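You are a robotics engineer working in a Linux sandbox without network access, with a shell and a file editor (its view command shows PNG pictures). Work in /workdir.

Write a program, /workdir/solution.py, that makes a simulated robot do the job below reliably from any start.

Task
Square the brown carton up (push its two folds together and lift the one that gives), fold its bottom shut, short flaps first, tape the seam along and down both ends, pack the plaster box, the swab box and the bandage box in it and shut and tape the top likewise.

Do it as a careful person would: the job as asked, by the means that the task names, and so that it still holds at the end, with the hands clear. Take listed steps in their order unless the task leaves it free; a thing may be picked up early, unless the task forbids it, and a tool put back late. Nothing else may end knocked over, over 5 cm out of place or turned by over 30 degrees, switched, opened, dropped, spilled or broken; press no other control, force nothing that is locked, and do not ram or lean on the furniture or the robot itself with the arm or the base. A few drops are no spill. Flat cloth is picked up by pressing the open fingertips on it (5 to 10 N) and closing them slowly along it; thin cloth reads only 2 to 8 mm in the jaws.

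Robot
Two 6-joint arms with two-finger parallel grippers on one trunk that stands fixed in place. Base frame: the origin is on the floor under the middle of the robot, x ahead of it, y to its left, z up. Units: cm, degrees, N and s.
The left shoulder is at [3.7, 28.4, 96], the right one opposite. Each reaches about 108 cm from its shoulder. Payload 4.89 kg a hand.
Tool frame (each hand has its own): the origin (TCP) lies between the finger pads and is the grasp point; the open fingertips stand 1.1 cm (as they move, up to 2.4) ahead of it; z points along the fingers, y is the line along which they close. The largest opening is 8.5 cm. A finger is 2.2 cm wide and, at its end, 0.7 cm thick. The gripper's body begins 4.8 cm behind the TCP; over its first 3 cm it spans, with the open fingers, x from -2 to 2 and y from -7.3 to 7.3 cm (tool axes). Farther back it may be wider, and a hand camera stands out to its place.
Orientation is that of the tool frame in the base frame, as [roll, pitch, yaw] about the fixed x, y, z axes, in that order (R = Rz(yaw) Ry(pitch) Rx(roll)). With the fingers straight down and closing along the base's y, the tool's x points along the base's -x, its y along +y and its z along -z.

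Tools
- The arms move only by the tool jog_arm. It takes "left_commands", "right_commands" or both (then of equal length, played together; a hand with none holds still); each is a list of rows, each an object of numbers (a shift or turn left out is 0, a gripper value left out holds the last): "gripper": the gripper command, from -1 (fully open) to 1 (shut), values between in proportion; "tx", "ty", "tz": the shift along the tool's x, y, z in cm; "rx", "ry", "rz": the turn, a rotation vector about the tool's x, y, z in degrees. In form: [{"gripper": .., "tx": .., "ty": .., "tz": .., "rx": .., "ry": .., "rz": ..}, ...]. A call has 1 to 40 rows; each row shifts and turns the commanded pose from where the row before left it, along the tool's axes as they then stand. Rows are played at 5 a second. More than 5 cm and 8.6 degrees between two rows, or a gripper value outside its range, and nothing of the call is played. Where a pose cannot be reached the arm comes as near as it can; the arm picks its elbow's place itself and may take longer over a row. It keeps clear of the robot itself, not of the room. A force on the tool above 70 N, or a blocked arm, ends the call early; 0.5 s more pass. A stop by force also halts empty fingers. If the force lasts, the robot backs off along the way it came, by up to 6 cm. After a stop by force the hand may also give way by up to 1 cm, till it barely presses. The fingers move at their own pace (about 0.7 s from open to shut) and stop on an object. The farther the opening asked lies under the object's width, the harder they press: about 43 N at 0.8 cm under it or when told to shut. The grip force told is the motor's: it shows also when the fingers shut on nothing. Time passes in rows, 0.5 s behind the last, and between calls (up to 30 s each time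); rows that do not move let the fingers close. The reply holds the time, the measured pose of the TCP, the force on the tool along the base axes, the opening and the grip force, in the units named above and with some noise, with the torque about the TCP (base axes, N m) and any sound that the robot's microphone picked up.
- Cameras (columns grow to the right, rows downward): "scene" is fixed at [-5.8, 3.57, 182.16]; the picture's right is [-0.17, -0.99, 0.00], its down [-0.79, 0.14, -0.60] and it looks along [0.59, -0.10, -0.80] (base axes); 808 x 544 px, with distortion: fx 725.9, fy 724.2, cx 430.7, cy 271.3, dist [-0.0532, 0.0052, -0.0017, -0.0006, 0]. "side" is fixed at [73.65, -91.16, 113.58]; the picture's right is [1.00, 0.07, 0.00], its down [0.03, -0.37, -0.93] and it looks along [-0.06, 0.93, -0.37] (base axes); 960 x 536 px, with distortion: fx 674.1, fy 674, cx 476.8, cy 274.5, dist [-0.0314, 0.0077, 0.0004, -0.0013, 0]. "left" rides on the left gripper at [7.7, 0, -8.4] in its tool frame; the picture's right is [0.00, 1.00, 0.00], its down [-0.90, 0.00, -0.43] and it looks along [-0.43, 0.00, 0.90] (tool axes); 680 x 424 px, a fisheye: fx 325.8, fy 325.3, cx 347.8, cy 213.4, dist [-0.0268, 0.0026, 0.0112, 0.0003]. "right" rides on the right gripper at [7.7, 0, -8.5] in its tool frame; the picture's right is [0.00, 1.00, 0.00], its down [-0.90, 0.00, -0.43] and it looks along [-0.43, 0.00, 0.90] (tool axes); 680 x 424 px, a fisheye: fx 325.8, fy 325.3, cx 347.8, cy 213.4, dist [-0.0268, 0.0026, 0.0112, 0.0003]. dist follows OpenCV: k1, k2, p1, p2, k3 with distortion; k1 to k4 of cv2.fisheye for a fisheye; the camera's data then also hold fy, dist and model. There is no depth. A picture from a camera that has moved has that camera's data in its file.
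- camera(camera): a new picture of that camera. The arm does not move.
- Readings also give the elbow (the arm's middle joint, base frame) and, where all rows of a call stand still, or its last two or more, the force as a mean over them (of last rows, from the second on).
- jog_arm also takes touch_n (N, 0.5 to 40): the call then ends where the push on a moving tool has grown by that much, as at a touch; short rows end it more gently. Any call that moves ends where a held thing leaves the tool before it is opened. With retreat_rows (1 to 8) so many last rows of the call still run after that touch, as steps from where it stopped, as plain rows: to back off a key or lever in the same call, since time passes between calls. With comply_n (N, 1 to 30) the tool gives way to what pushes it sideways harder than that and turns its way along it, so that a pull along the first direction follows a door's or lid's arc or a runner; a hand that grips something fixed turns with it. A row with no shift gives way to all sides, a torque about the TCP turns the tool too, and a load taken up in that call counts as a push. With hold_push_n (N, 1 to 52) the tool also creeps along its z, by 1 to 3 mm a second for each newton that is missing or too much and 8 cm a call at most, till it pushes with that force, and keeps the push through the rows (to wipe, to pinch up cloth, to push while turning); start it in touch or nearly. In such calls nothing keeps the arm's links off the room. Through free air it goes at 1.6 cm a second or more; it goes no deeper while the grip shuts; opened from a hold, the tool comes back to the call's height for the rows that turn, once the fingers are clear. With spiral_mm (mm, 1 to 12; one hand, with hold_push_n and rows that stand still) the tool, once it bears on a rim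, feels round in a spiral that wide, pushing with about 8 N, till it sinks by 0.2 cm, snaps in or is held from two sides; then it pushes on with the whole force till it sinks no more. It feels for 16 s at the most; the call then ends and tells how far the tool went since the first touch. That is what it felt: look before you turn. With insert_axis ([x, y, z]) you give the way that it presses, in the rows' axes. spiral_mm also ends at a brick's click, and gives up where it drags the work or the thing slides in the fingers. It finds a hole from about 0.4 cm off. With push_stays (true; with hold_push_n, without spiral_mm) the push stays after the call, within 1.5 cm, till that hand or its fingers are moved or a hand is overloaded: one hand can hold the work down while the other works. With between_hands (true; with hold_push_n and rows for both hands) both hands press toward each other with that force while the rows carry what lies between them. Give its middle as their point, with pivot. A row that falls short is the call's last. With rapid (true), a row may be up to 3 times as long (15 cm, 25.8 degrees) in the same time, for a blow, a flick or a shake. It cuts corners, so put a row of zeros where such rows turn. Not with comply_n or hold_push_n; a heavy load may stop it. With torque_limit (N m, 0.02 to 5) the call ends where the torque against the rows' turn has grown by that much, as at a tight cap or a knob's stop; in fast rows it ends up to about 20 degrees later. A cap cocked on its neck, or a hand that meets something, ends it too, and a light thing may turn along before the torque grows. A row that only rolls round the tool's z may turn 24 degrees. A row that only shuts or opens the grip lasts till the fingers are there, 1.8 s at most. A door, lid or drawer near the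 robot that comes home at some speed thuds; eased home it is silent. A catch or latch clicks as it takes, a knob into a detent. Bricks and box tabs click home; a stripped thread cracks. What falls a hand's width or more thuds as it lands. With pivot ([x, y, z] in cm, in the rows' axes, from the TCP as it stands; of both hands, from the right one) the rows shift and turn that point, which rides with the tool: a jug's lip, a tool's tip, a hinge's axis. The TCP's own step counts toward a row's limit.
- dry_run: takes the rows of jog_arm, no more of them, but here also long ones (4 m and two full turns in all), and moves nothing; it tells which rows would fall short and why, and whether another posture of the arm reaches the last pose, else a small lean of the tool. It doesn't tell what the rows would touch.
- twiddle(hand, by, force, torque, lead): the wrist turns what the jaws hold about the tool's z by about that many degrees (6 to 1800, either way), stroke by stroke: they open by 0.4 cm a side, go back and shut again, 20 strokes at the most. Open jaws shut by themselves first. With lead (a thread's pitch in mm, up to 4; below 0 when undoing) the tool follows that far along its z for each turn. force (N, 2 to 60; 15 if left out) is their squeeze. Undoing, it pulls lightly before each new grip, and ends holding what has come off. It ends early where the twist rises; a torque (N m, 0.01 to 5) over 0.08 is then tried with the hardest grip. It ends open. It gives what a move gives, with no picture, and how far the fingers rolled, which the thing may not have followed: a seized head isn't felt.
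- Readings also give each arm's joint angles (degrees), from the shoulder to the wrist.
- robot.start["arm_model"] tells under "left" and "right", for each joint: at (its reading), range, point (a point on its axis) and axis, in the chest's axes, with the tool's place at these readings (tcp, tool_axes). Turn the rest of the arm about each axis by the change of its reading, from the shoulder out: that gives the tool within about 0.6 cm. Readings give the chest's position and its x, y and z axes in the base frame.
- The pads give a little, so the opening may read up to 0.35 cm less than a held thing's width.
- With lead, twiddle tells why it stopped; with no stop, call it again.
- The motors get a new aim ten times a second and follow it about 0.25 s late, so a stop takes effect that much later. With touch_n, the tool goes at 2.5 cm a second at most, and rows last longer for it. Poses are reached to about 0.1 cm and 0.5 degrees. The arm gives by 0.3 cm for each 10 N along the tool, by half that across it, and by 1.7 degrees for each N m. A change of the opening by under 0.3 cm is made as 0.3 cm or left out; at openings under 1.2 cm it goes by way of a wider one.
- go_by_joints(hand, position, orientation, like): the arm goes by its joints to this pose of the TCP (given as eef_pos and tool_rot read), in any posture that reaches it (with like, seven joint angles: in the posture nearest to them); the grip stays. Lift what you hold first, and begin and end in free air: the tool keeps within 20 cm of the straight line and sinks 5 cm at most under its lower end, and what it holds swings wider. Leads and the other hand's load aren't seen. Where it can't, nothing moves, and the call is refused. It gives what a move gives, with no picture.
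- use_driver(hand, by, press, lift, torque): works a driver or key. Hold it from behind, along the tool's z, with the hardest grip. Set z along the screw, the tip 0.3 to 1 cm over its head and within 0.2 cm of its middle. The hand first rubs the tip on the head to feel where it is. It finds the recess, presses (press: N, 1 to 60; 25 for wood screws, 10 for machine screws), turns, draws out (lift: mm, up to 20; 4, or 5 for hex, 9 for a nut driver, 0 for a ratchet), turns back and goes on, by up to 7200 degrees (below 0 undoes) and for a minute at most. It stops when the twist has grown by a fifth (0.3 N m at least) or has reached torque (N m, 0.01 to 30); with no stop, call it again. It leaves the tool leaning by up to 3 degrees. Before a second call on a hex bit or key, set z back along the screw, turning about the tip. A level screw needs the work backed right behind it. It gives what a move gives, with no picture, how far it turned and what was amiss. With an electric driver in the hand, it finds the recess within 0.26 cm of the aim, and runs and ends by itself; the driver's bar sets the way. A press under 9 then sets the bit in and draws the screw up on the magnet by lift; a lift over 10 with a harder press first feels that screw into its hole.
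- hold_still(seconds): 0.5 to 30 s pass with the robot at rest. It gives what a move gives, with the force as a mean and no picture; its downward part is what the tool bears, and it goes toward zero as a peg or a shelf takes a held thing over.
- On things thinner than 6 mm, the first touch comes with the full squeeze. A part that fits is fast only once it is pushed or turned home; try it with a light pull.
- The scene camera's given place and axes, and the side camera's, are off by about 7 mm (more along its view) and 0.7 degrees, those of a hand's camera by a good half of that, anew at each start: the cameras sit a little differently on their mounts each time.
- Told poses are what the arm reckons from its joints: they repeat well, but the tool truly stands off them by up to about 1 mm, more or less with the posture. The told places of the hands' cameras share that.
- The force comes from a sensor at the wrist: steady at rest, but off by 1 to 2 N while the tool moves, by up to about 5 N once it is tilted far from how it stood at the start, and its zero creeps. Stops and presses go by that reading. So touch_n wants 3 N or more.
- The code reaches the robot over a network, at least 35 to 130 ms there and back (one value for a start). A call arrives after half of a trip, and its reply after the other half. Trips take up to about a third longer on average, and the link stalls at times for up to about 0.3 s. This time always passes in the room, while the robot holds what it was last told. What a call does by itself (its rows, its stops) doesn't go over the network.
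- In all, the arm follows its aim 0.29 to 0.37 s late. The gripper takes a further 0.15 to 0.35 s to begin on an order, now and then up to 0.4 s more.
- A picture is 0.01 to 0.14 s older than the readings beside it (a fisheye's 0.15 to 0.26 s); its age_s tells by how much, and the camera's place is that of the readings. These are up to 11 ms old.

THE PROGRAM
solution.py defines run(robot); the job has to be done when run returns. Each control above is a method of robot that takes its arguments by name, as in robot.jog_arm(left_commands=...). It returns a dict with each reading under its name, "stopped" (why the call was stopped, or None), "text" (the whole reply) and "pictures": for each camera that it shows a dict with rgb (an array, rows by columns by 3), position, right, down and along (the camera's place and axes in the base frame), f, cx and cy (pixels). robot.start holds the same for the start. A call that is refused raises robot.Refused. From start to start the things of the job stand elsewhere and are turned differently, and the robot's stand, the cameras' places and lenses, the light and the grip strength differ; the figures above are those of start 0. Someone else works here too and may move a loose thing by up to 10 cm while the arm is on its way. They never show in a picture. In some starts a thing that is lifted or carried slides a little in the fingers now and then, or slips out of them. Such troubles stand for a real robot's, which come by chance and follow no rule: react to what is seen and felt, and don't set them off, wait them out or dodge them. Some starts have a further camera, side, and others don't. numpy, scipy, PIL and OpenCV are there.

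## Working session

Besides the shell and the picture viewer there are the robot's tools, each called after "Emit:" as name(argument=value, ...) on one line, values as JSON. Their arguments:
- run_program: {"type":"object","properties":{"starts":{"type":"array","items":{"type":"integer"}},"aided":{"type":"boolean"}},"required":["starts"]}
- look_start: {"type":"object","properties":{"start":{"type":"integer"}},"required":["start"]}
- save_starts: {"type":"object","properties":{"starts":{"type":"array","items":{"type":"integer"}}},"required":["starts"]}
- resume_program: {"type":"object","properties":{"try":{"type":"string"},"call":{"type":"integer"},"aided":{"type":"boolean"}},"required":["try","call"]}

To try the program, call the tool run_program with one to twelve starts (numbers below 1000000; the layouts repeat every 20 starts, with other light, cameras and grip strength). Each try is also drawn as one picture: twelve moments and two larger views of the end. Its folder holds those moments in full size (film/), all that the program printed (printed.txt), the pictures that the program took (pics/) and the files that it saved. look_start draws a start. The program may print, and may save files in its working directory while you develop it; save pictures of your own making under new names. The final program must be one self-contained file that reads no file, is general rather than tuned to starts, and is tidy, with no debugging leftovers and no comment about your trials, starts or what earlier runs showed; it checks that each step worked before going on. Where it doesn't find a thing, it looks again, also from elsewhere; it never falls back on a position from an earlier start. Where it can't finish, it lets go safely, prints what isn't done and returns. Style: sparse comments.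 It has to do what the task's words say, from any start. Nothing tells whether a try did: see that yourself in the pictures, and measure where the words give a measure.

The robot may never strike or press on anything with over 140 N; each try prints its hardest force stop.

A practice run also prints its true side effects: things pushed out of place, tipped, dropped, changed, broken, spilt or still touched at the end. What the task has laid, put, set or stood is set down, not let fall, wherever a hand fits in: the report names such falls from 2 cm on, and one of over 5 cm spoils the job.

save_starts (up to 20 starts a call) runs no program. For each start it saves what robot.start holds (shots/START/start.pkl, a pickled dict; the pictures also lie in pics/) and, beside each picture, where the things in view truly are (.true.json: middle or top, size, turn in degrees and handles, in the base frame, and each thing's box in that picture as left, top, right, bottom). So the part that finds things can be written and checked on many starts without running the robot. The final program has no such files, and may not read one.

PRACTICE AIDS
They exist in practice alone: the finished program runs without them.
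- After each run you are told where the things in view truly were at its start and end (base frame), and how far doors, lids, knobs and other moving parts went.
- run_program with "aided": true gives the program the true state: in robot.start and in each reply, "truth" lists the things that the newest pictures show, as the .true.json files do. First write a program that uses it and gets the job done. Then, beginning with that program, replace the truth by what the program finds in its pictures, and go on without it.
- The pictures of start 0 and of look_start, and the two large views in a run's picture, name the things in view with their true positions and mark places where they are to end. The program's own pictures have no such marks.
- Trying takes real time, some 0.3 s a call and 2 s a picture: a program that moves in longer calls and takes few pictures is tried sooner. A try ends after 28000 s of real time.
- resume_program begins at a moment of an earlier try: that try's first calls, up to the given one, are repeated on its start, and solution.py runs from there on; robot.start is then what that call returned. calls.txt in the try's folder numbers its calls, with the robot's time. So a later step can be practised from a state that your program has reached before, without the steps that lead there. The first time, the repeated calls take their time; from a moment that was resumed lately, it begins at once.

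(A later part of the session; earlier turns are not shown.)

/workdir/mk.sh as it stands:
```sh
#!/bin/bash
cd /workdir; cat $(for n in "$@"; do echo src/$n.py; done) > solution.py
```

```bash
cd /workdir && sed -n 1,430p src/steps.py
```

```text
# ---------------------------------------------------------------- the job

GUN = 'tape gun'
GUN_PARTS = (((12.6, 2.2, 4.3), (-8.8, -1.7)), ((10.6, 10.6, 5.8), (3.35, 0.95)), ((8, 5, 5.8), (11.5, -4)))
GRASP = tool((sin(41), 0, -cos(41)), -X, (-4.7, -1.71, 2.85))
GUN_BALLS = np.array([(14.2, -5, 4.4, 1.6), (14.2, -5, 1.4, 1.6), (10.2, -2, 2.9, 3), (3.4, 1, 2.9, 5.4),
                      (-4.8, -1.7, 2.9, 2.2), (-8.8, -1.7, 2.9, 2.2), (-13.3, -1.7, 2.9, 2.2)])
GUN_BALLS[:, :3] = apply(inv(GRASP), GUN_BALLS[:, :3])
SLOTS = {'plaster box': 5, 'swab box': -5, 'bandage box': 4.5}


def up(by, T):
    return shift(0, 0, by) @ T


def on_flap(outward, angle, radius, clear=0.0, inner=False):
    """A point on a flap that is folded in by this angle, and its normal, seen from the middle of the opening."""
    hinge = LONG / 2 * outward - BOARD * Z if outward[0] else SHORT / 2 * outward
    along, face = cos(angle) * Z - sin(angle) * outward, sin(angle) * Z + cos(angle) * outward
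    if inner:
        return hinge + radius * along - clear * face, -face
    return hinge + radius * along + (BOARD + clear) * face, face


def alike(A, B, period=360, within=1.2):
    return norm((A - B)[:2, 3]) < within and abs(wrap(yaw_of(A) - yaw_of(B), period)) < 5 * within


class Job:
    def __init__(self, robot):
        self.arms = Arms(robot)
        self.fixed = [BEAM]
        self.loose, self.parts, self.places, self.homes = {}, {}, {}, {}
        self.offset, self.cast = {}, {}
        self.held, self.merits, self.picks = {}, [], {}

    # ------------------------------------------------------------ the room

    def furnish(self, L):
        """The table, the wall, its shelf and rail, and the leaflet, from the middle of the leaflet's foot."""
        self.table = L
        self.fixed = [BEAM, block(L @ shift(0, -5, -36), (160, 50, 72)), block(L @ shift(0, 30, 50), (300, 20, 300)),
                      block(L @ shift(0, 10, 90), (150, 25, 43)), block(L @ shift(20, 16, 31), (100, 8, 3)),
                      block(L @ LEAFLET @ shift(0, 2, 15), (43, 4, 31))]

    def enter(self, name, T, *parts):
        self.places[name], self.parts[name] = T, parts or self.parts[name]
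        self.loose[name] = [block(T @ shift(*middle, size[2] / 2), size) for size, middle in self.parts[name]]

    def stand(self, stance, T):
        """Notes how and where the carton stands; T lies on the table under the middle of its walls."""
        size, middle, height = STANCES[stance]
        self.stance, self.middle, self.mouth = stance, up(height, T), up(height + DEEP / 2, T)
        self.enter('carton', T, (size, middle))

    def level(self, T):
        return up(self.table[2, 3] - T[2, 3], T)

    def on_table(self, point):
        u, v, _ = apply(inv(self.table), point)
        return abs(u) < 65 and -35 < v < 18

    def blocks(self, *but):
        return self.fixed + [b for name, parts in self.loose.items() if name not in but for b in parts]

    # ------------------------------------------------------------ moving

    def plan(self, what, paths, but=('carton',), more=(), still=None, load=None, least=-0.2):
        """Picks for each hand the best of the paths that its function gives; a hand without one stays where it is."""
        options = {}
        for hand, (path, *choices) in paths.items():
            options[hand] = [(sum(c.index(v) for c, v in zip(choices, how)) / 100, path(*how), how)
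                             for how in itertools.product(*choices)]
        n = len(options[hand][0][1])
        for hand in set(HANDS) - set(options):
            options[hand] = [(0, [self.arms.pose(hand) if still is None else still] * n, None)]
        merit, self.picks = choose(options, self.blocks(*but) + list(more), load or self.arms.load, keep=20)
        note('plan', what, round(merit, 2), self.picks)
        self.merits.append(merit)
        if merit < least:
            raise NoWay('no way for the arms to ' + what)
        return {h: paths[h][0](*self.picks[h]) for h in paths}

    def travel(self, goals, **how):
        self.arms.travel(goals, self.blocks(), **how)

    def follow(self, paths, first, last=None, **how):
        self.arms.go({h: p[first:last] for h, p in paths.items()}, **how)

    def lift(self, by, *hands):
        self.arms.settle(*hands)
        return self.arms.move({h: up(by, self.arms.aim[h]) for h in hands}, step=1.5)

    def attempt(self, step, *arguments):
        """Tries a step, and takes the hands off the work if it fails."""
        try:
            step(*arguments)
            return True
        except Failed as trouble:
            probe('TROUBLE ' + str(trouble), cams=['scene'])
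            self.lift(10, *HANDS)
            return False

    def pick_up(self, hand, name, load=()):
        """Notes that a hand holds a thing, and where that came from."""
        self.homes.setdefault(name, self.places[name])
        self.held[hand] = name, inv(self.places[name]) @ self.arms.aim[hand], self.arms.gap(hand)
        self.arms.load[hand] = load
        del self.loose[name]

    def holds(self, hand):
        return hand in self.held and abs(self.arms.gap(hand) - self.held[hand][2]) < 0.6

    def let_go(self, hand, by):
        self.arms.release(self.held.pop(hand)[2] + by if hand in self.held else 8.5, hand)

    def carry(self, hand, goal):
        """Takes a held thing through free air, and tells whether it is still in the fingers."""
        try:
            self.travel({hand: goal})
        except Failed as trouble:
            if 'left the tool' not in str(trouble):
                raise
            probe('DROPPED', cams=['scene'])
        if not self.holds(hand):
            self.places[self.held[hand][0]] = self.level(shift(self.arms.aim[hand][:3, 3]))
        return self.holds(hand)

    def put_back(self, hand):
        """Sets a held thing down where it was taken, and tells whether it got there."""
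        arms, (name, grasp, _) = self.arms, self.held[hand]
        T = self.homes[name] @ grasp
        if self.holds(hand) and self.carry(hand, up(5, T)):
            arms.move({hand: up(1.2, T)}, step=2, rest=1) or arms.move({hand: up(-0.4, T)}, step=0.2, touch_n=5)
        there = self.holds(hand)
        probe(f'{name} down')
        self.let_go(hand, 3.3)
        if there:
            self.enter(name, self.homes[name])
        arms.settle(hand)
        clear = up(0.5, arms.aim[hand] @ shift(0, 0, -1.5))
        arms.move({hand: [clear, up(7.5, clear)]})
        return there

    def choose_place(self):
        """The spot near the table's front edge where the arms get best at the carton in all the steps to come."""
        rated, F, start = [], self.places['carton'], self.stance
        for yaw, u in itertools.product((0, -10, 10, 48), (-5, -8, -2, -11)):
            depth = (LONG * abs(sin(yaw)) + SHORT * cos(yaw)) / 2 + 1.7
            self.place, self.merits = self.table @ flat(u, depth - self.edge, 0, yaw), []
            try:
                for stance in ('standing', 'lying', 'open'):
                    self.turning(stance)
                    self.stand(stance, self.place)
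                    if stance != 'lying':
                        self.bracing(self.back_flap(self.front_flap(self.short_flaps()['left'][-1], stance == 'open')[-1])[-1])
                for name, slot in SLOTS.items():
                    self.packing(name, slot, self.places[name], BOXES[name], self.place @ shift(35, -10, 35) @ spin(X, 180))
                rated.append((min(self.merits) - len(rated) / 100, self.place))
            except NoWay:
                rated.append((len(self.merits) / 100 - 1, self.place))
            self.stand(start, F)
            if rated[-1][0] > 0.45:
                break
        merit, self.place = max(rated, key=lambda r: r[0])
        note('PLACE', round(merit, 2), (inv(self.table) @ self.place)[:2, 3].round(1), round(yaw_of(inv(self.table) @ self.place)))

    # ------------------------------------------------------------ looking

    def view(self, camera, reply=None):
        """A camera's picture, with the robot's own parts left out."""
        arms = self.arms
        reply = reply or arms.robot.camera(camera=camera)
        arms.last.update(reply)
        picture = reply['pictures'][camera]
        if camera in HANDS and self.offset.get(camera, (0, 0))[1] < 0.5 and arms.gap(camera) > 8:
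            found = camera_offset(picture, arms.pose(camera), arms.gap(camera))
            self.offset[camera] = max(found, self.offset.get(camera, found), key=lambda f: f[1])
        view = View(picture, self.offset[camera][0] if camera in self.offset else (0, 0, 0))
        view.tone[..., 1:] -= self.cast.get(camera, 0)
        for hand in HANDS:
            y, z = arms.gap(hand) / 2, tip(arms.gap(hand))
            fingers = [(0, s * (y + a), z - b, r) for s in (-1, 1)
                       for a, b, r in ((0.4, 0.8, 1.4), (0.6, 2.3, 1.5), (0.9, 4, 1.9), (1.2, 6, 2.5))]
            posture = Posture(hand, [arms.pose(hand)], (fingers,))
            view.hide(posture.centres[0], posture.radii)
        record(camera, reply, view)
        return view

    def look(self, targets, distance=42, slants=(35, 25, 45, 15), attempt=0):
        """Takes the hands' cameras to where they see their targets, and gives their views."""
        def pose(hand, slant, toward, side):
            ray = self.table[:3, :3] @ leaning(SIGN[hand] * slant, -toward)
            side = (self.table @ spin(Z, SIGN[hand] * side))[:3, :3] @ -Y
            return [tool(ray, side, targets[hand] - (distance + 3 * attempt) * ray) @ spin(Y, 14) @ shift(-7.7, 0, 8.45)]

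        towards = ((15, 25, 5, 35), (35, 30, 40, 20), (0, 5, -5, 15))[attempt % 3]
        paths = self.plan('look', {h: (partial(pose, h), slants, towards, (0, 45, -45, 90, -90)) for h in targets}, but=(), least=-1)
        try:
            self.travel({h: p[0] for h, p in paths.items()}, gap=8.5)
        except Failed as trouble:
            probe('TROUBLE looking ' + str(trouble))
            self.arms.grip(8.5, *targets)
        return [self.view(h) for h in targets]

    def survey(self):
        """Finds the table by its leaflet, and the things on it."""
        arms = self.arms
        views = [self.view(camera, arms.robot.start) for camera in arms.robot.start['pictures']]
        for attempt in range(3):
            L, score = find_leaflet(views, TABLE)
            report('leaflet', L, score)
            if score > 0.35:
                break
            arms.go({h: shift(-6, -8 * SIGN[h], 6) @ arms.aim[h] for h in HANDS}, rest=1)
            views = [self.view(camera) for camera in arms.robot.start['pictures']]
        else:
            raise Failed('cannot make out the table')
        self.furnish(L)
        targets = {h: apply(L, (SIGN[h] * 30, -16, 0)) for h in HANDS}
        views = self.look(targets, 45, (5, 15, -5))
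        for hand, view in zip(HANDS, views):
            self.cast[hand] = np.median(view.tone[~view.hidden], axis=0)[1:] - np.float32(TABLE_TINT)
            view.tone[..., 1:] -= self.cast[hand]
        self.furnish(settle_leaflet(views, L, 3)[0])
        self.edge = find_edge(views, self.table)
        report('leaflet', self.table, self.edge)
        missing = [GUN, *BOXES]
        self.places = {name: self.level(shift(targets['right' if name == GUN else 'left'])) for name in missing}
        for attempt in (1, 2, 3):
            missing = [name for name in missing if not self.spot(name, views)]
            if missing and attempt < 3:
                views = self.look(targets, 45, (5, 15, -5), attempt)
        self.stand('flat', self.table @ shift(-6, -15, 0))
        self.see('flat')

    def spot(self, name, views):
        """Finds the gun or a small box on the table; gives its pose and its size, or nothing."""
        if name == GUN:
            (T, score), size = find_gun(views, self.table[2, 3], self.on_table), None
        else:
            T, size, score = find_box(views, name, self.table[2, 3], self.on_table)
        report(name, T, score)
        if score > 0.55:
            self.enter(name, T, *(GUN_PARTS if name == GUN else [(size, (0, 0))]))
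            return T, size

    def see(self, *stances, hands=HANDS, slants=(35, 25, 45, 15)):
        """Finds the carton in one of these stances."""
        for attempt in range(3):
            views = self.look({h: up(3, self.middle)[:3, 3] for h in hands}, 42, slants, attempt)
            views += [self.view(h) for h in HANDS if h not in hands]
            if self.recognise(views, *stances, wide=attempt > 0):
                return views
        raise Failed('cannot make out the carton')

    def recognise(self, views, *stances, wide=False):
        found = [(*find_carton(views, stance, self.level(self.middle), wide), stance) for stance in stances]
        T, angle, score, stance = max(found, key=lambda f: f[2])
        report('carton', T, [(f[3], round(float(f[2]), 2)) for f in found], stance, angle)
        if score < 0.42 or not self.on_table(T[:3, 3]):
            return False
        self.stand(stance, T)
        self.angle = angle
        return True

    def reach(self, name, hand, paths):
        """Takes a hand over a thing, and makes sure that it is still there; gives the hand's path and the thing's size."""
        before = None
        for attempt in range(5):
            places = {hand: up(3, self.places[name])[:3, 3]}
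            found = self.spot(name, self.look(places, 32, (10, 0, 20, -10), 0 if before else attempt))
            if not found:
                continue
            poses = paths(*found)
            self.travel({hand: poses[0]})
            if before and alike(before[0], found[0], 180):
                return poses, found[1]
            before, again = found, self.spot(name, [self.view(hand)])
            if again and alike(again[0], found[0], 180):
                return poses, found[1]
        raise Failed('cannot find the ' + name)

    # ------------------------------------------------------------ squaring

    def square(self):
        for attempt in range(8):
            if self.stance == 'tube' and abs(self.angle - 90) < 9:
                return
            goal = self.roomier() if self.stance == 'flat' and attempt < 5 else None
            self.attempt(self.raise_walls if goal is None else partial(self.slide, goal))
            self.see('tube', 'flat')
        raise Failed('the carton does not stay square')

    def squaring(self, F, start=0, towards=(0, 8, 15), heights=(0, 0), least=-0.2):
        """The hands' paths: the right pushes one fold up against the left, which then takes over on top."""
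        sag = 1.2 * cos(start) ** 2 * (start > 0)
        arc = [(start, -1.5 - 0.5 * (start > 0), sag), (start, 0, sag)] + [step for step in (
            (0, 0.8, 0), (8, 0.8, 0), (15, 0.7, 0), (25, 0.4, 0), (35, 0.2, 0), (47, 0.2, 0), (60, 0.2, 0), (70, 0.1, 0),
            (80, 0, 0.05), (88, 0, 0.3)) if step[0] >= start + 5 * (start > 0)]

        def on_top(angle, slide=0.0, clear=-0.3):
            at = np.array([SHORT * cos(angle) + slide - 1, 0, 2 * BOARD + SHORT * sin(angle) + clear + heights[0]])
            return F @ press(leaning(-25), -X, fingertips(5), at, Z)

        def left():
            poses = []
            for angle, squeeze, _ in arc:
                lean = np.interp(angle, (50, 86), (8, 24))
                at = (-11 + min(squeeze, 0) - np.interp(angle, (50, 86), (0, 0.25)), 0,
                      max(BOARD, 2.2 * sin(lean) + 0.05) + heights[0])
                poses.append(F @ tool(leaning(-lean), -X, at, (-1.1, 0, tip(5))))
            return [up(6, poses[0]), *poses, shift(-F[:3, 0]) @ poses[-1], on_top(88, -15, 2), on_top(88, 0, 2), on_top(88),
                    *map(on_top, (88, 95, 102, 110, 118, 126, 133)), *[on_top(a, 0, 0) for a in (125, 115, 105)],
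                    on_top(95, 0, 0.6), on_top(90, 0, 4)]

        def right(side, toward):
            poses = []
            for angle, squeeze, sink in arc:
                lean, angle = np.interp(angle, (60, 88), (18, 4)), max(angle, 2)
                at = (11 - squeeze + SHORT * cos(angle), 0, BOARD + SHORT * sin(angle) - sink + heights[1])
                corner = (-1.1 * side, 0.7 * side * np.sign(toward), tip(0))
                poses.append(F @ shift(at) @ spin(X, toward) @ tool(leaning(lean), side * X, (0, 0, 0), corner))
            return [up(6, poses[0]), *poses, *[poses[-1]] * 4, *[shift(F[:3, :3] @ (3, 0, 3)) @ poses[-1]] * 12]

        return self.plan('square the carton', {'left': (left,), 'right': (right, (-1, 1), towards)},
                         load={'left': (knuckles(5),), 'right': (knuckles(0),)}, least=least)

    def roomier(self):
        """The nearest spot where both hands get well at the flat carton's folds, unless it lies at one."""
        F, best = self.places['carton'], (-1, None)
        others = [b for name, parts in self.loose.items() if name != 'carton' for b in parts] + self.fixed[2:]
        for u, v in sorted(itertools.product((0, -3, 3, -6, 6, -10, 10), (0, -3, 3, -6, -10, 7, -14)), key=norm):
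            goal = shift(self.table[:3, :3] @ (u, v, 0)) @ F
            points = apply(goal, list(itertools.product(range(-10, 26, 5), (-11, -5, 0, 5, 11), (1,))))
            front = apply(inv(self.table) @ goal, [(-11, 0, 0), (26, 0, 0)])[:, 1].min() + self.edge
            if (u or v) and (clearance(points[None], 2.5, others)[0] < 0 or front < 7):
                continue
            self.squaring(goal, least=-np.inf)
            merit = self.merits[-1] + 0.2 * (u == v == 0)
            if merit > best[0] + 0.05:
                best = merit, goal if u or v else None
            if merit > 0.45:
                break
        note('ROOM', None if best[1] is None else (inv(F) @ best[1])[:2, 3].round(1), round(best[0], 2))
        return best[1]

    def slide(self, goal):
        """Draws the flat carton along under the right's fingertips."""
        def path(side, lean, toward):
            grasp = press(leaning(lean, -toward), side * X, fingertips(5), np.array([7.5, 0, 1.4]), Z)
            return [up(6, F @ grasp), F @ grasp, goal @ grasp]

        arms, F = self.arms, self.places['carton']
        over, start, end = self.plan('slide the carton', {'right': (path, (-1, 1), (10, 20, 35), (0, 15, 30))})['right']
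        self.travel({'right': over}, gap=5)
        arms.go({'right': start}, step=1)
        arms.go({'right': [start] * 5 + [end]}, step=0.8, rest=2, hold_push_n=9, insert_axis=(-start[2, :3]).tolist())
        probe('slid')
        self.lift(6, 'right')
        self.stand('flat', goal)

    def raise_walls(self):
        """Pushes the carton's folds together, lifts the right one and creases the corners well past square."""
        arms, F, start = self.arms, self.places['carton'], min(self.angle, 80)
        paths = self.squaring(F, start)
        self.travel({h: p[0] for h, p in paths.items()}, gap={'left': 5, 'right': 0})
        if self.stance == 'flat':
            left, right = (self.feel_table(h, paths[h][1]) for h in HANDS)
            if abs(left - right) > 0.45:
                raise Failed('a finger has come down on the carton')
            self.furnish(up((left + right) / 2 - self.table[2, 3], self.table))
            F = self.level(F)
            paths = self.squaring(F, 0, self.picks['right'][1:], ((left - right) / 2, (right - left) / 2))
        self.follow(paths, 1, 2, step=1.5, rest=2)
        free = {h: arms.force(h) for h in HANDS}
        self.follow(paths, 2, 3, step=0.5)
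        self.follow(paths, 3, 4, step=0.3, rest=2)
        probe('pushed')
        if self.stance == 'flat' and (arms.force('right') - free['right']) @ F[:3, 0] < 2:
            raise Failed('the fingers do not meet the folds')
        self.follow(paths, 4, -16, step=1, rest=2)
        for _ in range(3):
            probe('raised')
            if (arms.force('right') - free['right'])[2] > 4:
                break
            arms.go({'right': up(-0.15, arms.aim['right'])}, rest=2)
        else:
            raise Failed('the fold has slipped off the finger')
        arms.go({'left': paths['left'][-16:-13]}, step=2.5)
        arms.go({'left': paths['left'][-13]}, step=0.6, rest=2)
        probe('on top')
        arms.go({'right': paths['right'][-1]}, step=1.5)
        arms.go({'left': paths['left'][-12:-5]}, step=0.7, rest=22)
        probe('peak')
        arms.go({'left': paths['left'][-5:]}, step=1.2)
        self.stand('tube', F)

    def feel_table(self, hand, T):
        """The table's height, from a touch just below the pose T."""
        arms = self.arms
        arms.go({hand: up(2, T)}, step=2, rest=1)
        if not arms.move({hand: up(-2.5, T)}, step=0.15, touch_n=4):
            raise Failed('cannot feel the table')
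        height = apply(arms.pose(hand), fingertips(5 if hand == 'left' else 0))[:, 2].min()
        note('table', round(height, 2), 'seen', round(self.table[2, 3], 2), arms.force(hand))
        arms.go({hand: up(2, T)}, step=2)
        return height

    # ------------------------------------------------------------ turning

    def turn(self, stance):
        """Brings the carton to the working place, tipping it away by a quarter turn if the stance is a new one."""
        before = self.stance
        for _ in range(4):
            if before == 'tube':
                self.square()
            self.see(*([stance] if self.attempt(self.quarter_turn, stance) else [stance, before]))
            if self.stance == stance:
                return
        raise Failed('the carton does not turn over')

    def turning(self, stance):
        """The hands' paths: the left turns the carton by one end wall, about the right's fingertips on the other."""
        K, end = self.middle, up(STANCES[stance][2] + 0.1, self.place)
        top, by = max(K[2, 3], end[2, 3]) + 4, -90 * (stance != self.stance)
        states = [K] + [up(top - T[2, 3], T) @ spin(X, by * t)
                        for t in np.linspace(0, 1, 7) for T in [between(K, end, t)]] + [end @ spin(X, by)]
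```

```bash
cd /workdir && sed -n 431,849p src/steps.py
```

```text
        def path(s, frames, lean, start, roll):
            along = -s * sin(lean) * X + cos(lean) * (sin(start) * Y - cos(start) * Z)
            side = cos(roll) * s * X + sin(roll) * unit(np.cross(along, X))
            grasp = [press(along, side, fingertips(5 if s < 0 else 0), s * (LONG / 2 + BOARD + clear) * X, s * X)
                     for clear in (2.5, 0)]
            return [up(4, frames[0] @ grasp[0]), frames[0] @ grasp[0], *[T @ grasp[1] for T in frames],
                    frames[-1] @ grasp[0], up(4, frames[-1] @ grasp[0])]

        level = [flat(*T[:3, 3], yaw_of(T)) for T in states]
        return states, self.plan('turn the carton over', {
            'left': (partial(path, -1, states), (45, 35, 55), (55, 45, 65, 35), (0,)),
            'right': (partial(path, 1, level), (38, 45, 32, 26), (20, 35, 0, 50, -15, 65), (25, -25, 100, -100))},
            load={'left': ([(0, -2.9, 1, 0.3), (0, 2.9, 1, 0.3)],)})

    def quarter_turn(self, stance):
        arms, (states, paths) = self.arms, self.turning(stance)

        def push(T):
            return (arms.force('right') - arms.force('left') - free) @ T[:3, 0] / 2

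        self.travel({h: p[0] for h, p in paths.items()}, gap={'left': 5, 'right': 0})
        self.follow(paths, 1, 2, step=2)
        free, squeeze = arms.force('right') - arms.force('left'), 0
        self.follow(paths, 2, 3, step=1, rest=1)
        while push(states[0]) < 7:
            if squeeze > 1.3:
                arms.go({h: p[1] for h, p in paths.items()}, step=1.5)
                raise Failed('the carton is not between the hands')
            squeeze += np.clip((10 - push(states[0])) / 45, 0.08, 0.25)
            arms.go({h: shift(-SIGN[h] * squeeze * states[0][:3, 0]) @ p[2] for h, p in paths.items()}, rest=2)
        note('push', round(squeeze, 2), round(push(states[0]), 1))
        for h, p in paths.items():
            p[2:-2] = [shift(-SIGN[h] * squeeze * T[:3, 0]) @ pose for T, pose in zip(states, p[2:-2])]
        self.follow(paths, 3, -3, step=2, turn=5)
        self.follow(paths, -3, -2, step=1.2, rest=1)
        held = push(states[-1]) > 3
        probe(f'turned {push(states[-1]):.1f}')
        self.follow(paths, -2, step=1.5)
        self.stand(stance, self.place)
        if not held:
            raise Failed('the carton has slipped')

    # ------------------------------------------------------------ folding

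    def short_flaps(self):
        """The hands' paths; the left's open fingers end on both short flaps."""
        C = self.mouth

        def left(side, back):
            arc = (0, 5.8, 2), (0, 5.8), (15, 5.8), (30, 5.8), (45, 6), (55, 6.2), (62, 6.4), (76, 6.4), (103, 6.1)
            poses = [C @ press(leaning(0, back), side * Y, fingertips(8.5, [-side]), *np.add(on_flap(-X, *f), [3.2 * Y, 0 * Y]))
                     for f in arc]
            return [up(5, poses[0]), *poses, poses[-1]]

        def right(side, lean, front):
            arc = (0, 5.8, 2), (0, 5.8), (15, 5.8), (32, 5.6), (52, 5), (72, 4), (88, 3.2), (92, 3.2), (92, 3.2)
            poses = [C @ press(leaning(lean, -front), side * X, fingertips(0), *np.add(on_flap(X, *f), [3.2 * Y, 0 * Y]))
                     for f in arc]
            return [up(5, poses[0]), *poses, C @ shift(5, 0, 10) @ inv(C) @ poses[-1]]

        return self.plan('fold the short flaps', {'left': (left, (1, -1), (0, 10, 20)),
                                                  'right': (right, (1, -1), (35, 45, 25), (0, 15, 25))})

    def front_flap(self, left, wide=True):
        """The right hand's path, first on the flap's edge, so that the carton does not slide, then on its face."""
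        C = self.mouth
        arc = [(-55, 1.2), (-35, 1.2), (-18, 1.1), (-8, 0.7), (0, 0.5)] if wide else [(-20, -0.4), (2, 0.1)]
        arc += [(6, 0.4), (15, 0.4), (25, 0.4), (35, 0.3), (45, 0.2)]

        def path(side, lean, aside):
            hand = leaning(aside, -lean), side * Y
            edge = [C @ press(*hand, [(0, y, tip(0)) for y in (-0.7, 0.7)], on_flap(-Y, angle, FLAP - sink)[0] + X, Z)
                    for angle, sink in arc]
            face = [C @ press(*hand, fingertips(0), *np.add(on_flap(-Y, *f), [u * X, 0 * X]))
                    for u, *f in ((1.5, 58, 5.8), (2.5, 70, 4.8), (3.5, 82, 4), (3.5, 90, 3.5, -1.0))]
            return [up(5 + 4 * wide, edge[0]), *edge, *face]

        return self.plan('fold the front flap', {'right': (path, (-1, 1), (35, 45), (10, 25, 0))}, still=left)['right']

    def back_flap(self, right):
        """The left hand's path; its open fingers end on both long flaps."""
        C, out = self.mouth, -20 * (self.stance == 'splayed')

        def path(side, lean):
            arc = ((out, 6.6, 2), (out, 6.6), (out / 2, 6.7), (10, 6.7), (25, 6.4), (40, 5.9), (55, 5.2), (70, 4.2), (82, 3.3),
                   (90, 2.9, -0.9))
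            poses = [C @ press(leaning(-lean), side * X, fingertips(8.5, [-side]),
                               *np.add(on_flap(Y, *f), [np.interp(f[0], (40, 82), (-2, -4.5)) * X, 0 * X])) for f in arc]
            return [up(5, poses[0]), *poses]

        return self.plan('fold the back flap', {'left': (path, (-1, 1), (35, 45, 25))}, still=right)['left']

    def fold_short(self):
        arms, paths = self.arms, self.short_flaps()
        self.travel({h: p[0] for h, p in paths.items()}, gap={'left': 8.5, 'right': 0})
        free = arms.force('left')
        self.follow(paths, 1, -1, step=1.2, rest=1)
        self.follow(paths, -1, step=2.5)
        probe(f'short flaps {(arms.force("left") - free)[2]:.1f}')
        if (arms.force('left') - free)[2] < 1.5:
            raise Failed('the short flaps are not under the fingers')

    def fold_long(self, stance, again):
        """Folds the long flaps, and leaves the left hand holding them down."""
        arms = self.arms
        path = self.front_flap(arms.pose('left'), again or self.stance == 'splayed')
        self.travel({'right': path[0]}, gap=0)
        free = arms.force('right')
        arms.go({'right': path[1:]}, step=1, rest=2)
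        _, back, down = (arms.force('right') - free) @ self.mouth[:3, :3]
        probe(f'front flap {back:.1f} {down:.1f}')
        if down < max(4, back):
            raise Failed('the front flap is not under the fingers')
        arms.go({'left': up(np.clip(self.mouth[2, 3] + 10 - arms.aim['left'][2, 3], 0, 10), arms.aim['left'])}, step=2.5)
        path = self.back_flap(arms.pose('right'))
        self.travel({'left': path[0]}, gap=8.5)
        self.stand(stance, self.places['carton'])
        arms.go({'left': path[1:]}, step=1, rest=1)
        arms.back_off(7, 'right')
        arms.bear('left', 20)
        height = apply(inv(self.mouth) @ arms.pose('left'), fingertips(8.5))[:, 2].min()
        probe(f'shut {height:.2f}')
        if not -0.6 < height < 1.2:
            raise Failed('the long flaps do not lie flat')

    def open_out(self):
        for _ in range(3):
            self.attempt(self.splay)
            self.see('splayed', 'open')
            if self.stance == 'splayed':
                return
        raise Failed('the flaps do not stay open')

    def splay(self):
        """Bends the long flaps outward, to make room for the hand."""
        C = self.mouth

        def path(s, side, lean, outward):
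            arc = [(0, 5.8, 2.5), (0, 5.8), (-15, 5.8), (-25, 5.8), (-35, 5.8), (-42, 5.8), (-25, 5.8, 0.5), (-10, 5.8, 1)]
            poses = [C @ press(leaning(s * lean, -s * outward), side * s * X, fingertips(0), *on_flap(-s * Y, *f, inner=True))
                     for f in arc]
            return [up(4, poses[0]), *poses, up(5, poses[-1])]

        ends = [block(C @ shift(s * 11.2, 0, 3.5), (0.4, 14.4, 7.5)) for s in (-1, 1)]
        paths = self.plan('open the flaps out', {
            h: (partial(path, SIGN[h]), (-1, 1), (30, 40, 20), (0, -10)) for h in HANDS}, more=ends)
        self.travel({h: p[0] for h, p in paths.items()}, gap=0)
        self.follow(paths, 1, 7, step=1.2, rest=4)
        self.follow(paths, 7, step=2)
        self.stand('splayed', self.places['carton'])

    # ------------------------------------------------------------ taping

    def seal(self, stance):
        """Shuts the flaps that stand up, short ones first, and tapes them."""
        for attempt in range(5):
            if not alike(self.places['carton'], self.place, 360, 4):
                self.turn(self.stance)
            if (self.stance == stance or self.attempt(self.fold_short)) and self.attempt(self.fold_long, stance, attempt > 0):
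                self.tape()
                if self.taped(stance):
                    return
            else:
                before = self.stance
                self.see(before, stance)
                self.stand(before, self.places['carton'])
        raise Failed('the flaps do not stay shut')

    def taped(self, stance):
        shows = np.nan
        for slants in ((48, 42, 35), (55, 40, 30)):
            shows = np.fmax(shows, tape_shows(self.see(stance, slants=slants), self.mouth))
            note('TAPE', np.round(shows, 2))
            if (shows > 0.12).all():
                break
        return not (shows <= 0.12).any()

    def tape(self):
        arms = self.arms
        for _ in range(4):
            self.stand(self.stance, self.level(find_seam(self.see(self.stance, hands=['right']), self.mouth)))
            report('carton', self.places['carton'], 0, 'seam', 0)
            if self.take_gun() and self.bring_gun():
                break
            self.let_go('right', 3.3)
            arms.back_off(6, 'right')
            arms.bear('left', 20)
        else:
            raise Failed('cannot hold the tape gun')
        if not self.attempt(self.lay_tape):
            self.lift(np.clip(self.mouth[2, 3] + 25 - arms.aim['right'][2, 3], 0, 10), 'right')
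        for _ in range(3):
            if self.put_back('right') or not self.take_gun():
                break
        self.lift(6, 'left')

    def gun(self, u, z, angle):
        """The right hand's pose with the gun's roller at this place in the plane of the seam."""
        grasp = self.held['right'][1] if 'right' in self.held else GRASP
        return self.mouth @ shift(u, 0, z) @ spin(X, 90) @ spin(Z, angle) @ inv(ROLLER) @ grasp

    def gun_grasp(self, G, _=None):
        def path(back):
            grasp = G @ GRASP
            return [up(9 - 0.75 * back, grasp @ shift(0, 0, -back)), up(0.5, grasp @ shift(0, 0, -1.5)), grasp]

        return self.plan('take the gun', {'right': (path, (8, 4, 1.5, 0))}, [GUN], least=0.1)['right']

    def draw_gun(self):
        """Slides the gun by its handle to the nearest spot where the hand can take it properly."""
        arms, G = self.arms, self.places[GUN]
        inward = unit((SHOULDER['right'] - G[:3, 3]) * (1, 1, 0))
        for by, yaw in itertools.product((0, 2.5, -2.5, 4, -4, 7, 10, 14), (yaw_of(G), yaw_of(self.table) + 90)):
            goal = flat(*G[:3, 3] + by * inward, yaw)
            try:
                self.gun_grasp(goal)
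                if self.merits[-1] > 0.45:
                    break
            except NoWay:
                pass

        def paths(G, _):
            def path(along, lean, side):
                grasp = tool((sin(lean), 0, -cos(lean)), side * X, (along, -1.71, 3.1))
                poses = [between(G, goal, t) @ grasp for t in np.linspace(0, 1, 7)]
                return [up(8, poses[0]), *poses, up(8, poses[-1])]

            return self.plan('draw the gun near', {'right': (path, (-8, -12), (20, 0, 40, -20), (-1, 1))}, [GUN])['right']

        poses, _ = self.reach(GUN, 'right', paths)
        arms.grip(5.5, 'right')
        if not arms.move({'right': poses[1]}, step=0.5, rest=1, touch_n=8):
            arms.grip(0, 'right')
            arms.move({'right': poses[2:-1]}, step=1, turn=4, rest=1)
            arms.grip(5.5, 'right')
            self.enter(GUN, goal)
        self.lift(8, 'right')

    def take_gun(self):
        arms = self.arms
        for _ in range(3):
            try:
                path, _ = self.reach(GUN, 'right', self.gun_grasp)
            except NoWay:
                self.draw_gun()
                continue
            arms.grip(5.5, 'right')
            if not arms.move({'right': path[1:]}, step=0.5, rest=1, touch_n=8):
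                arms.take(0, 'right')
                if 1.7 < arms.gap('right') < 2.7:
                    self.pick_up('right', GUN, (GUN_BALLS,))
                    self.lift(5, 'right')
                    probe('gun')
                    if self.holds('right'):
                        return True
                self.let_go('right', 3.3)
            self.lift(8, 'right')
        return False

    def bring_gun(self):
        """Takes the gun to the right end of the seam, and sees there how it lies in the fingers."""
        if not self.carry('right', self.gun(14.5, 3, -80)):
            return False
        view, hand = self.view('left'), self.arms.pose('right')
        G, score = find_held_gun(view, hand @ inv(GRASP))
        note('HELD', turn_of(inv(hand @ inv(GRASP)) @ G)[1].round(1), round(score, 2))
        if score > 0.45:
            self.held['right'] = GUN, inv(G) @ hand, self.held['right'][2]
        probe('gun ready', cams=['left'])
        return self.holds('right')

    def bracing(self, holding):
        """The left hand's path from the seam to the back flap, out of the way of the gun."""
        C, gun, lifted = self.mouth, self.gun, up(4.5, holding)

        def path(way, u, aside):
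            T = C @ press(leaning(*way), spin(Z, aside)[:3, 1], fingertips(0), np.array([u, 5.6, BOARD - 0.3]), Z)
            return [lifted, *swing('left', lifted, up(4, T), 4), *[T] * 9]

        def run(cut):
            return [gun(14.5, -4.6, -80), *[gun(7, 1.6, -80)] * 4, *[gun(u, 1.6, -65 - u) for u in (4, 0, -4, -8, -11)],
                    gun(-13, 1, -39), gun(-12.5, -5.5, cut), gun(-17, -5.5, -42), gun(-17, 5, -55)]

        ways = [(-30, 35), (-30, 40), (-15, 40), (-15, 45), (0, 40), (0, 45), (-30, 30), (15, 40), (15, 30)]
        paths = self.plan('hold the carton from behind', {'left': (path, ways, (-5, -7, -2), (30, 15, 0)), 'right': (run, (-48, -39))},
                          but=['carton', *(BOXES if self.stance == 'open' else ())], load={'right': (GUN_BALLS,)})
        return paths['left'][:6], self.picks['right'][0]

    def lay_tape(self):
        """Runs the gun up the right end, along the seam and down the left end, and pulls the tape off."""
        arms, C, gun = self.arms, self.mouth, self.gun

        def roller():
            return apply(inv(C), (arms.pose('right') @ inv(self.held['right'][1]) @ ROLLER)[:3, 3])

        def roll(goal, **how):
            """Rolls over the top with a steady push, and gives the roller's height."""
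            axis = -between(arms.aim['right'], np.reshape(goal, (-1, 4, 4))[-1], 0.5)[2, :3]
            arms.go({'right': goal}, hold_push_n=11, insert_axis=axis.tolist(), **how)
            arms.settle('right')
            probe(f'rolled {roller()}')
            if not (-0.5 < roller()[2] < 3 and self.holds('right')):
                raise Failed('the roller is not on the seam')
            return roller()[2]

        def meet(side, z, angle):
            """Presses the roller on an end wall; gives where it touched, and where it has to be aimed."""
            free = arms.force('right')
            if not arms.move({'right': gun(side * 10, z, angle)}, step=0.3, touch_n=3):
                raise Failed('the roller does not meet the carton')
            touch, depth = roller()[0], 0
            for more in (1.25, 0.3, 0.3):
                depth += more
                arms.go({'right': gun(touch - side * depth, z, angle)}, step=0.3, rest=2)
                push = side * (arms.force('right') - free) @ C[:3, 0]
                if push > 5.8:
                    break
            probe(f'wall {touch:.2f} {depth:.2f} {push:.1f}N {roller()}')
            return touch, touch - side * depth

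        brace, cut = self.bracing(arms.pose('left'))
        arms.go({'right': gun(14.5, -4.6, -80)}, step=2, rest=2)
        wall, aim = meet(1, -4.6, -80)
        arms.go({'right': [gun(aim, 3, -80), gun(wall - 2.2, 3, -80), gun(wall - 2.2, 2.3, -80)]}, step=0.8)
        top = roll(arms.aim['right'], rest=7, push_stays=True)
        top = roll(gun(wall - 5.5, top, -80), step=0.8, push_stays=True)
        arms.settle('left')
        arms.go({'left': brace[0]})
        arms.go({'left': brace[1:5]}, gap=0, rest=3)
        arms.go({'left': brace[5]}, step=1.2, rest=1)
        arms.bear('left', 20)
        probe('braced')
        arms.settle('right')
        top = roll([arms.aim['right']] * 2 + [gun(wall - 23.4, top, -55)], step=0.8)
        arms.go({'right': [gun(wall - 24, top + 0.3, -39), gun(wall - 26, top, -39), gun(wall - 26, top - 1.5, -39)]},
                step=0.8, turn=5, rest=2)
        far, aim = meet(-1, top - 1.5, -39)
        arms.go({'right': gun(aim + 0.15, top - 7, -39)}, step=0.7, rest=1)
        probe(f'down {roller()}')
        arms.go({'right': [gun(far + 0.4, top - 7, cut), gun(far - 4.5, top - 7, -42), gun(far - 4.5, top + 4, -55)]}, step=2)
        probe('away')
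        arms.go({'right': [gun(-10, top + 4, -55), gun(10, top + 4, -80)]})

    # ------------------------------------------------------------ packing

    def packing(self, name, slot, I, size, right=None):
        """The left hand's path from over a small box at I to a slot, lengthwise, with the camera inside the flaps."""
        C = self.mouth
        goal = C @ shift(slot, 0, BOARD - DEEP)
        bulk = np.array([(9.8, 0, -8.5), (9.8, 0, -12), (-5.6, 0, -8.5), (-5.6, 0, -12.5), (-3.8, 0, -16), (3.8, 0, -16)])

        def grasp(side, lean, offset):
            return press(leaning(lean), side * X, fingertips(size[1]), np.array([offset, 0, 1.2]), Z)

        def fits(how):
            points = apply(inv(C) @ goal @ grasp(*how), bulk)
            return np.abs(points[points[:, 2] < FLAP + 1, 0]).max(initial=0) < LONG / 2 - 0.9

        def path(how, flip):
            source, T = I @ spin(Z, flip) @ grasp(*how), goal @ grasp(*how)
            over = up(DEEP + FLAP + 2.5, T)
            return [up(7, source), source, up(over[2, 3] - source[2, 3], source), over, up(9, T), T]

        inward = -np.sign(slot)
        hows = list(filter(fits, itertools.product((inward, -inward), (0, -10, 10, -20, 20), (0, 1.2 * inward, 2.4 * inward))))
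        carton = [block(self.places['carton'] @ shift(0, 0, z), size, slice(2))
                  for z, size in ((8.7, STANCES['open'][0]), (14, (22, 20.5, 7)))]
        return self.plan('pack the ' + name, {'left': (path, hows, (0, 180))}, [name, 'carton'], carton, right)['left']

    def pack(self, name):
        """Sets a small box into the carton, at one end or else at the other."""
        arms, slot = self.arms, SLOTS[name]
        for _ in range(5):
            poses, size = self.reach(name, 'left', partial(self.packing, name, slot))
            arms.grip(size[1] + 1.8, 'left')
            if not arms.move({'left': poses[1]}, step=0.5, rest=1, touch_n=8):
                arms.take(size[1] - 0.9, 'left')
                probe('gripped')
                if abs(arms.gap('left') - size[1]) < 0.55:
                    self.pick_up('left', name)
                    if not arms.move({'left': poses[2]}) and self.carry('left', poses[3]):
                        arms.move({'left': up(-0.8, poses[5])}, step=0.4, touch_n=3.5)
                        height = (arms.pose('left') - poses[5])[2, 3]
                        probe(f'set {height:.2f}')
                        if self.holds('left') and height + size[2] > DEEP - 2 * BOARD:
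                            slot = -slot
                            arms.move({'left': poses[3]})
                            self.put_back('left')
                            continue
                self.let_go('left', 1)
            self.lift(poses[3][2, 3] - arms.pose('left')[2, 3], 'left')
            self.travel({'left': poses[3]}, gap=8.5)
            views = [self.view(h) for h in HANDS]
            if not self.recognise(views, 'splayed'):
                views = self.see('splayed')
            if self.packed(name, views[0]):
                self.loose.pop(name, None)
                return
        raise Failed('cannot get the ' + name + ' into the carton')

    def packed(self, name, view):
        found = [(area, apply(inv(self.mouth), middle)) for area, middle, _ in patches(view, name, self.mouth[2, 3] - 5)]
        note('PACKED', *[f'{a:.0f} {m[:2]}' for a, m in found])
        return any(area > 8 and abs(u) < LONG / 2 and abs(v) < SHORT / 2 for area, (u, v, _) in found)

    def work(self):
        self.survey()
        self.square()
        self.choose_place()
        self.turn('standing')
        self.seal('capped')
        self.turn('lying')
        self.turn('open')
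        self.open_out()
        for name in BOXES:
            self.pack(name)
        self.see('splayed')
        self.seal('shut')
```

```bash
cd /workdir && cat src/dev.py src/t1.py src/t7.py dev/sim.py; ./mk.sh core eyes steps dev t1
```

```text
import sys
np.set_printoptions(precision=2, suppress=True, linewidth=200)
DEV = {'truth': {}}


def note(*a):
    if a[0] == 'plan' and (a[2] > .6 or sys._getframe(3).f_code.co_name in ('choose_place', 'roomier')): return
    with open('log.txt', 'a') as f:
        print(*a, file=f)


def truth(rep):
    t = rep.get('truth') or []
    return {x['name']: x for x in (t.get('things', t) if isinstance(t, dict) else t)}


def state(T):
    return ' '.join(sorted(f"{n[13:].replace(' flap', '').replace(' bottom', 'B').replace(' top', 'T').replace(' wall', 'W')}={t['now']:.0f}"
                           for n, t in T.items() if 'now' in t and abs(t['now']) > 1.5 and n[13:] not in ('back wall', 'left wall')))


def walls(T, yaw):
    names = ('brown carton left wall', 'brown carton right wall')
    if all(n in T for n in names):
        a, b = (np.array(T[n]['centre']) for n in names)
        return flat(*(a + b) / 2, yaw + wrap(np.degrees(np.arctan2(*(b - a)[1::-1])) - yaw, 180))


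def probe(what, look=False, cams=()):
    job = DEV['job']; a = job.arms; W = inv(job.places['carton']); R = W[:3, :3]
    note(f"[{what}] t={a.last['time']}", a.last.get('stopped') or '', ' '.join(a.heard[DEV.get('nh', 0):]),
         *[f"| {h[0]} {apply(W, a.pose(h)[:3, 3])} F {np.round(R @ a.force(h), 1)} g {a.gap(h)}" for h in HANDS]); DEV['nh'] = len(a.heard)
    if 'truth' not in a.robot.start: return
    T = {}
    for c in list(cams) or (['right'] if look else []):
        T.update(truth(job.view(c).reply))
    if T:
        K = walls(T, yaw_of(job.places['carton']))
        note('    STATE', state(T), *(['walls', (W @ K)[:3, 3], round(yaw_of(W @ K), 1)] if K is not None else []))
        if 'red tape gun' in T and 'right' in a.holding:
            G = a.pose('right') @ inv(GRASP) @ shift(0, 0, 2.9)
            note('    gun in hand', apply(inv(G), T['red tape gun']['centre']), T['red tape gun']['tilt'])


def report(name, T, score, stance=None, angle=None):
    S, more = DEV['truth'], ''
    name = 'red tape gun' if name == GUN else name
    if T is None:
        return note('SEE', name, 'none')
    if name == 'carton':
        K = walls(S, yaw_of(T))
        if stance in ('flat', 'tube') and 'brown carton' in S:
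            K = flat(*S['brown carton']['centre'], S['brown carton']['yaw'])
        more = f'{stance} {angle:.0f} ' + state(S)
    else:
        K = flat(*S[name]['centre'], S[name]['yaw']) if name in S else None
    error = f'err {(inv(K) @ T)[:2, 3]} {wrap(yaw_of(inv(K) @ T), 180):.1f}' if K is not None else ''
    job = DEV['job']; D = inv(job.table) @ T if hasattr(job, 'table') else T
    note('SEE', f"#{DEV.get('rec')}", name, f'at {D[:2, 3].round(1)} {yaw_of(D):.0f}', error, score if isinstance(score, list) else round(score, 2), more)


def record(camera, reply, view):
    import pickle
    view.reply = reply
    k = DEV['rec'] = DEV.get('rec', -1) + 1
    T = truth(reply)
    for n in ('red tape gun', 'brown carton', *BOXES):
        if n in T and n in DEV['truth'] and norm(np.subtract(T[n]['centre'], DEV['truth'][n]['centre'])) > 1:
            note('    moved', n, np.subtract(T[n]['centre'], DEV['truth'][n]['centre']), 'tilt', T[n].get('tilt'), 't', reply.get('time'))
    if reply.get('time', 0) > DEV.get('seen', 0) + 1.5:
        DEV['truth'] = {n: t for n, t in DEV['truth'].items() if 'now' not in t}
    DEV['seen'] = reply.get('time', 0)
    DEV['truth'].update(T)
    picture = dict(reply['pictures'][camera]); picture['rgb'] = cv2.imencode('.png', picture['rgb'])[1]
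    job = DEV['job']
    pickle.dump({'camera': camera, 'picture': picture, 'place': view.place, 'hidden': np.packbits(view.hidden), 'time': reply.get('time'),
                 'truth': reply.get('truth'), 'poses': {h: job.arms.pose(h) for h in HANDS},
                 'job': {k: v for k, v in vars(job).items() if k != 'arms'}}, open(f'view_{k:03d}.pkl', 'wb'))


def run(robot):
    job = DEV['job'] = Job(robot)
    try:
        job.work()
        print('done', job.arms.last['time'])
    except Failed as e:
        probe('failed', cams=['scene', 'left', 'right'])
        note('FAILED', e)
        print('FAILED', job.arms.last['time'], job.stance, e)


def restore(robot, path):
    import pickle
    job = DEV['job'] = Job(robot)
    vars(job).update(pickle.load(open(path, 'rb'))['job'])
    for h in job.held:
        job.arms.holding.add(h)
    return job


def run(robot):
    global probe
    job = restore(robot, '/workdir/runs/044_start49/view_037.pkl')
    job.arms.load['right'] = (GUN_BALLS,)
    plain = probe
    probe = lambda what, **k: plain(what, cams=['scene'] + (['left'] if 'braced' in what or 'down' in what else []))
    probe('start')
    job.lay_tape()
    probe = plain
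    job.put_back('right'); job.lift(6, 'left'); job.taped('capped')
"""kinematic dry run: python3 dev/sim.py [layouts]; env P='du=.. dyaw=..', WHY='plan name'"""
import sys,os,itertools; sys.path.insert(0,'/workdir/dev')
from fake import *
src=''.join(open(f'/workdir/src/{n}.py').read() for n in ('core','eyes','steps','dev'))
g={}; exec(compile(src,'sol','exec'),g); globals().update({k:v for k,v in g.items() if not k.startswith('__')})
g['find_held_gun']=lambda v,G:(G,1)
g['find_seam']=lambda v,C:C
g['flat_has_moved']=lambda *a:False
g['probe']=g['report']=lambda *a,**k:{}
DEV.update({k:float(v) for k,v in (p.split('=') for p in os.environ.get('P','').split())})
LS=pickle.load(open('/workdir/dev/leaflets.pkl','rb'))
GUNS={4:(31,-12.3,95),5:(33,-10,101),6:(32.3,-4.8,83),8:(31,-9.2,81),9:(32.5,-3.9,86),12:(32,-7,80),14:(33,-12,100),15:(32,-6,76),19:(33,-10,90)}
import itertools as it; CNT=it.count()
Arms.force=lambda s,h: next(CNT)*10*np.array([SIGN[h],-SIGN[h],1.])
class Dry(Job):
    def view(s,*a): return None
    def survey(s):
        s.furnish(LS[s.i]); s.edge=29.3; s.touched=True; L=s.table
        s.look({h: apply(L, (SIGN[h] * 30, -16, 0)) for h in HANDS}, 45, (5, 15, -5))
        for n in (GUN,*BOXES): s.spot(n,None)
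        c=LAY[s.i]['brown carton']; s.stand('flat',flat(*c['centre'][:2],72,c['yaw'])); s.see('flat')
    def spot(s,name,views):
        t=LAY[s.i]['red tape gun' if name==GUN else name]; T=flat(*t['centre'][:2],72,t['yaw'])
        if name==GUN and hasattr(s,'place'): T=s.places[GUN]
        elif name==GUN and s.i in GUNS: u,v,a=GUNS[s.i]; T=s.table@flat(u,v,0,a)
        s.enter(name,T,*(GUN_PARTS if name==GUN else [(t['size'],(0,0))])); return T,t['size']
    def roomier(s):
        s.choosing=1; r=None if os.environ.get('STAY') else Job.roomier(s); s.choosing=0; return r
    def recognise(s,views,*st,**k): s.angle=0 if s.stance=='flat' else 90; return True
    def choose_place(s):
        s.choosing=1; Job.choose_place(s); s.choosing=0
    def feel_table(s,h,T): return 72

    def taped(s,*a): return True
    def packed(s,*a): return True
    def plan(self,what,paths,but=('carton',),more=(),still=None,load=None,**k):
        if os.environ.get('WHY','~') in what and not getattr(self,'choosing',0):
            blocks=self.blocks(*but)+list(more)
            names=['beam','table','wall','shelf','rail','leaflet']+[n for n in self.loose if n not in but for _ in self.loose[n]]+['more']*len(more)
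            for hand,(path,*ch) in paths.items():
                R=[]
                for how in itertools.product(*ch):
                    p=Posture(hand,path(*how),(load or self.arms.load).get(hand,())); R.append((p.merit(blocks),how,p))
                m,how,p=max(R,key=lambda r:r[0])
                kk=p.ease.argmin(); rooms=[p.room([b]) for b in blocks]; j=int(np.argmin([r.min() for r in rooms]))
                print(f'   {what} {hand} merit {m:.2f} {how} ease {p.ease[kk]:.2f}@{kk}/{len(p.ease)} q={p.q[kk].round().astype(int)} room {rooms[j].min():.1f} {names[j]}@{rooms[j].argmin()}')
        return Job.plan(self,what,paths,but,more,still,load,**k)
def dry(i,V=False,limit=.4):
    out=[]; g['note']=lambda *a:out.append(' '.join(map(str,a)).replace("'left': ",'').replace("'right': ",'')) if a[0] in('route','PLACE','ROOM') or a[0]=='plan' and (V or a[2]<limit) and not getattr(DEV['job'],'choosing',0) else None
    r=Fake(i); job=DEV['job']=Dry(r); job.i=i
    try: job.work() if not os.environ.get('SQ') else (job.survey(),job.square())
    except Failed as e: out.append('FAILED '+str(e))
    P={h:Posture(h,r.log[h]) for h in r.log}
    if os.environ.get('E'): [print(h,P[h].ease.argmin(),P[h].q[P[h].ease.argmin()].round()) for h in P]
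    print(i,'rows',r.rows,'ease',*[f'{P[h].ease.min():.2f}' for h in P],'room',*[f"{P[h].room(job.fixed).min():.1f}" for h in P],'apart %.1f'%P['left'].apart(P['right']).min(),'|',' | '.join(o if V else o.split('{')[0].replace('plan ','') for o in out),flush=True)
if __name__=='__main__':
    for i in map(int,sys.argv[1:]) if len(sys.argv)>1 else range(20): dry(i,bool(os.environ.get('V')))
```

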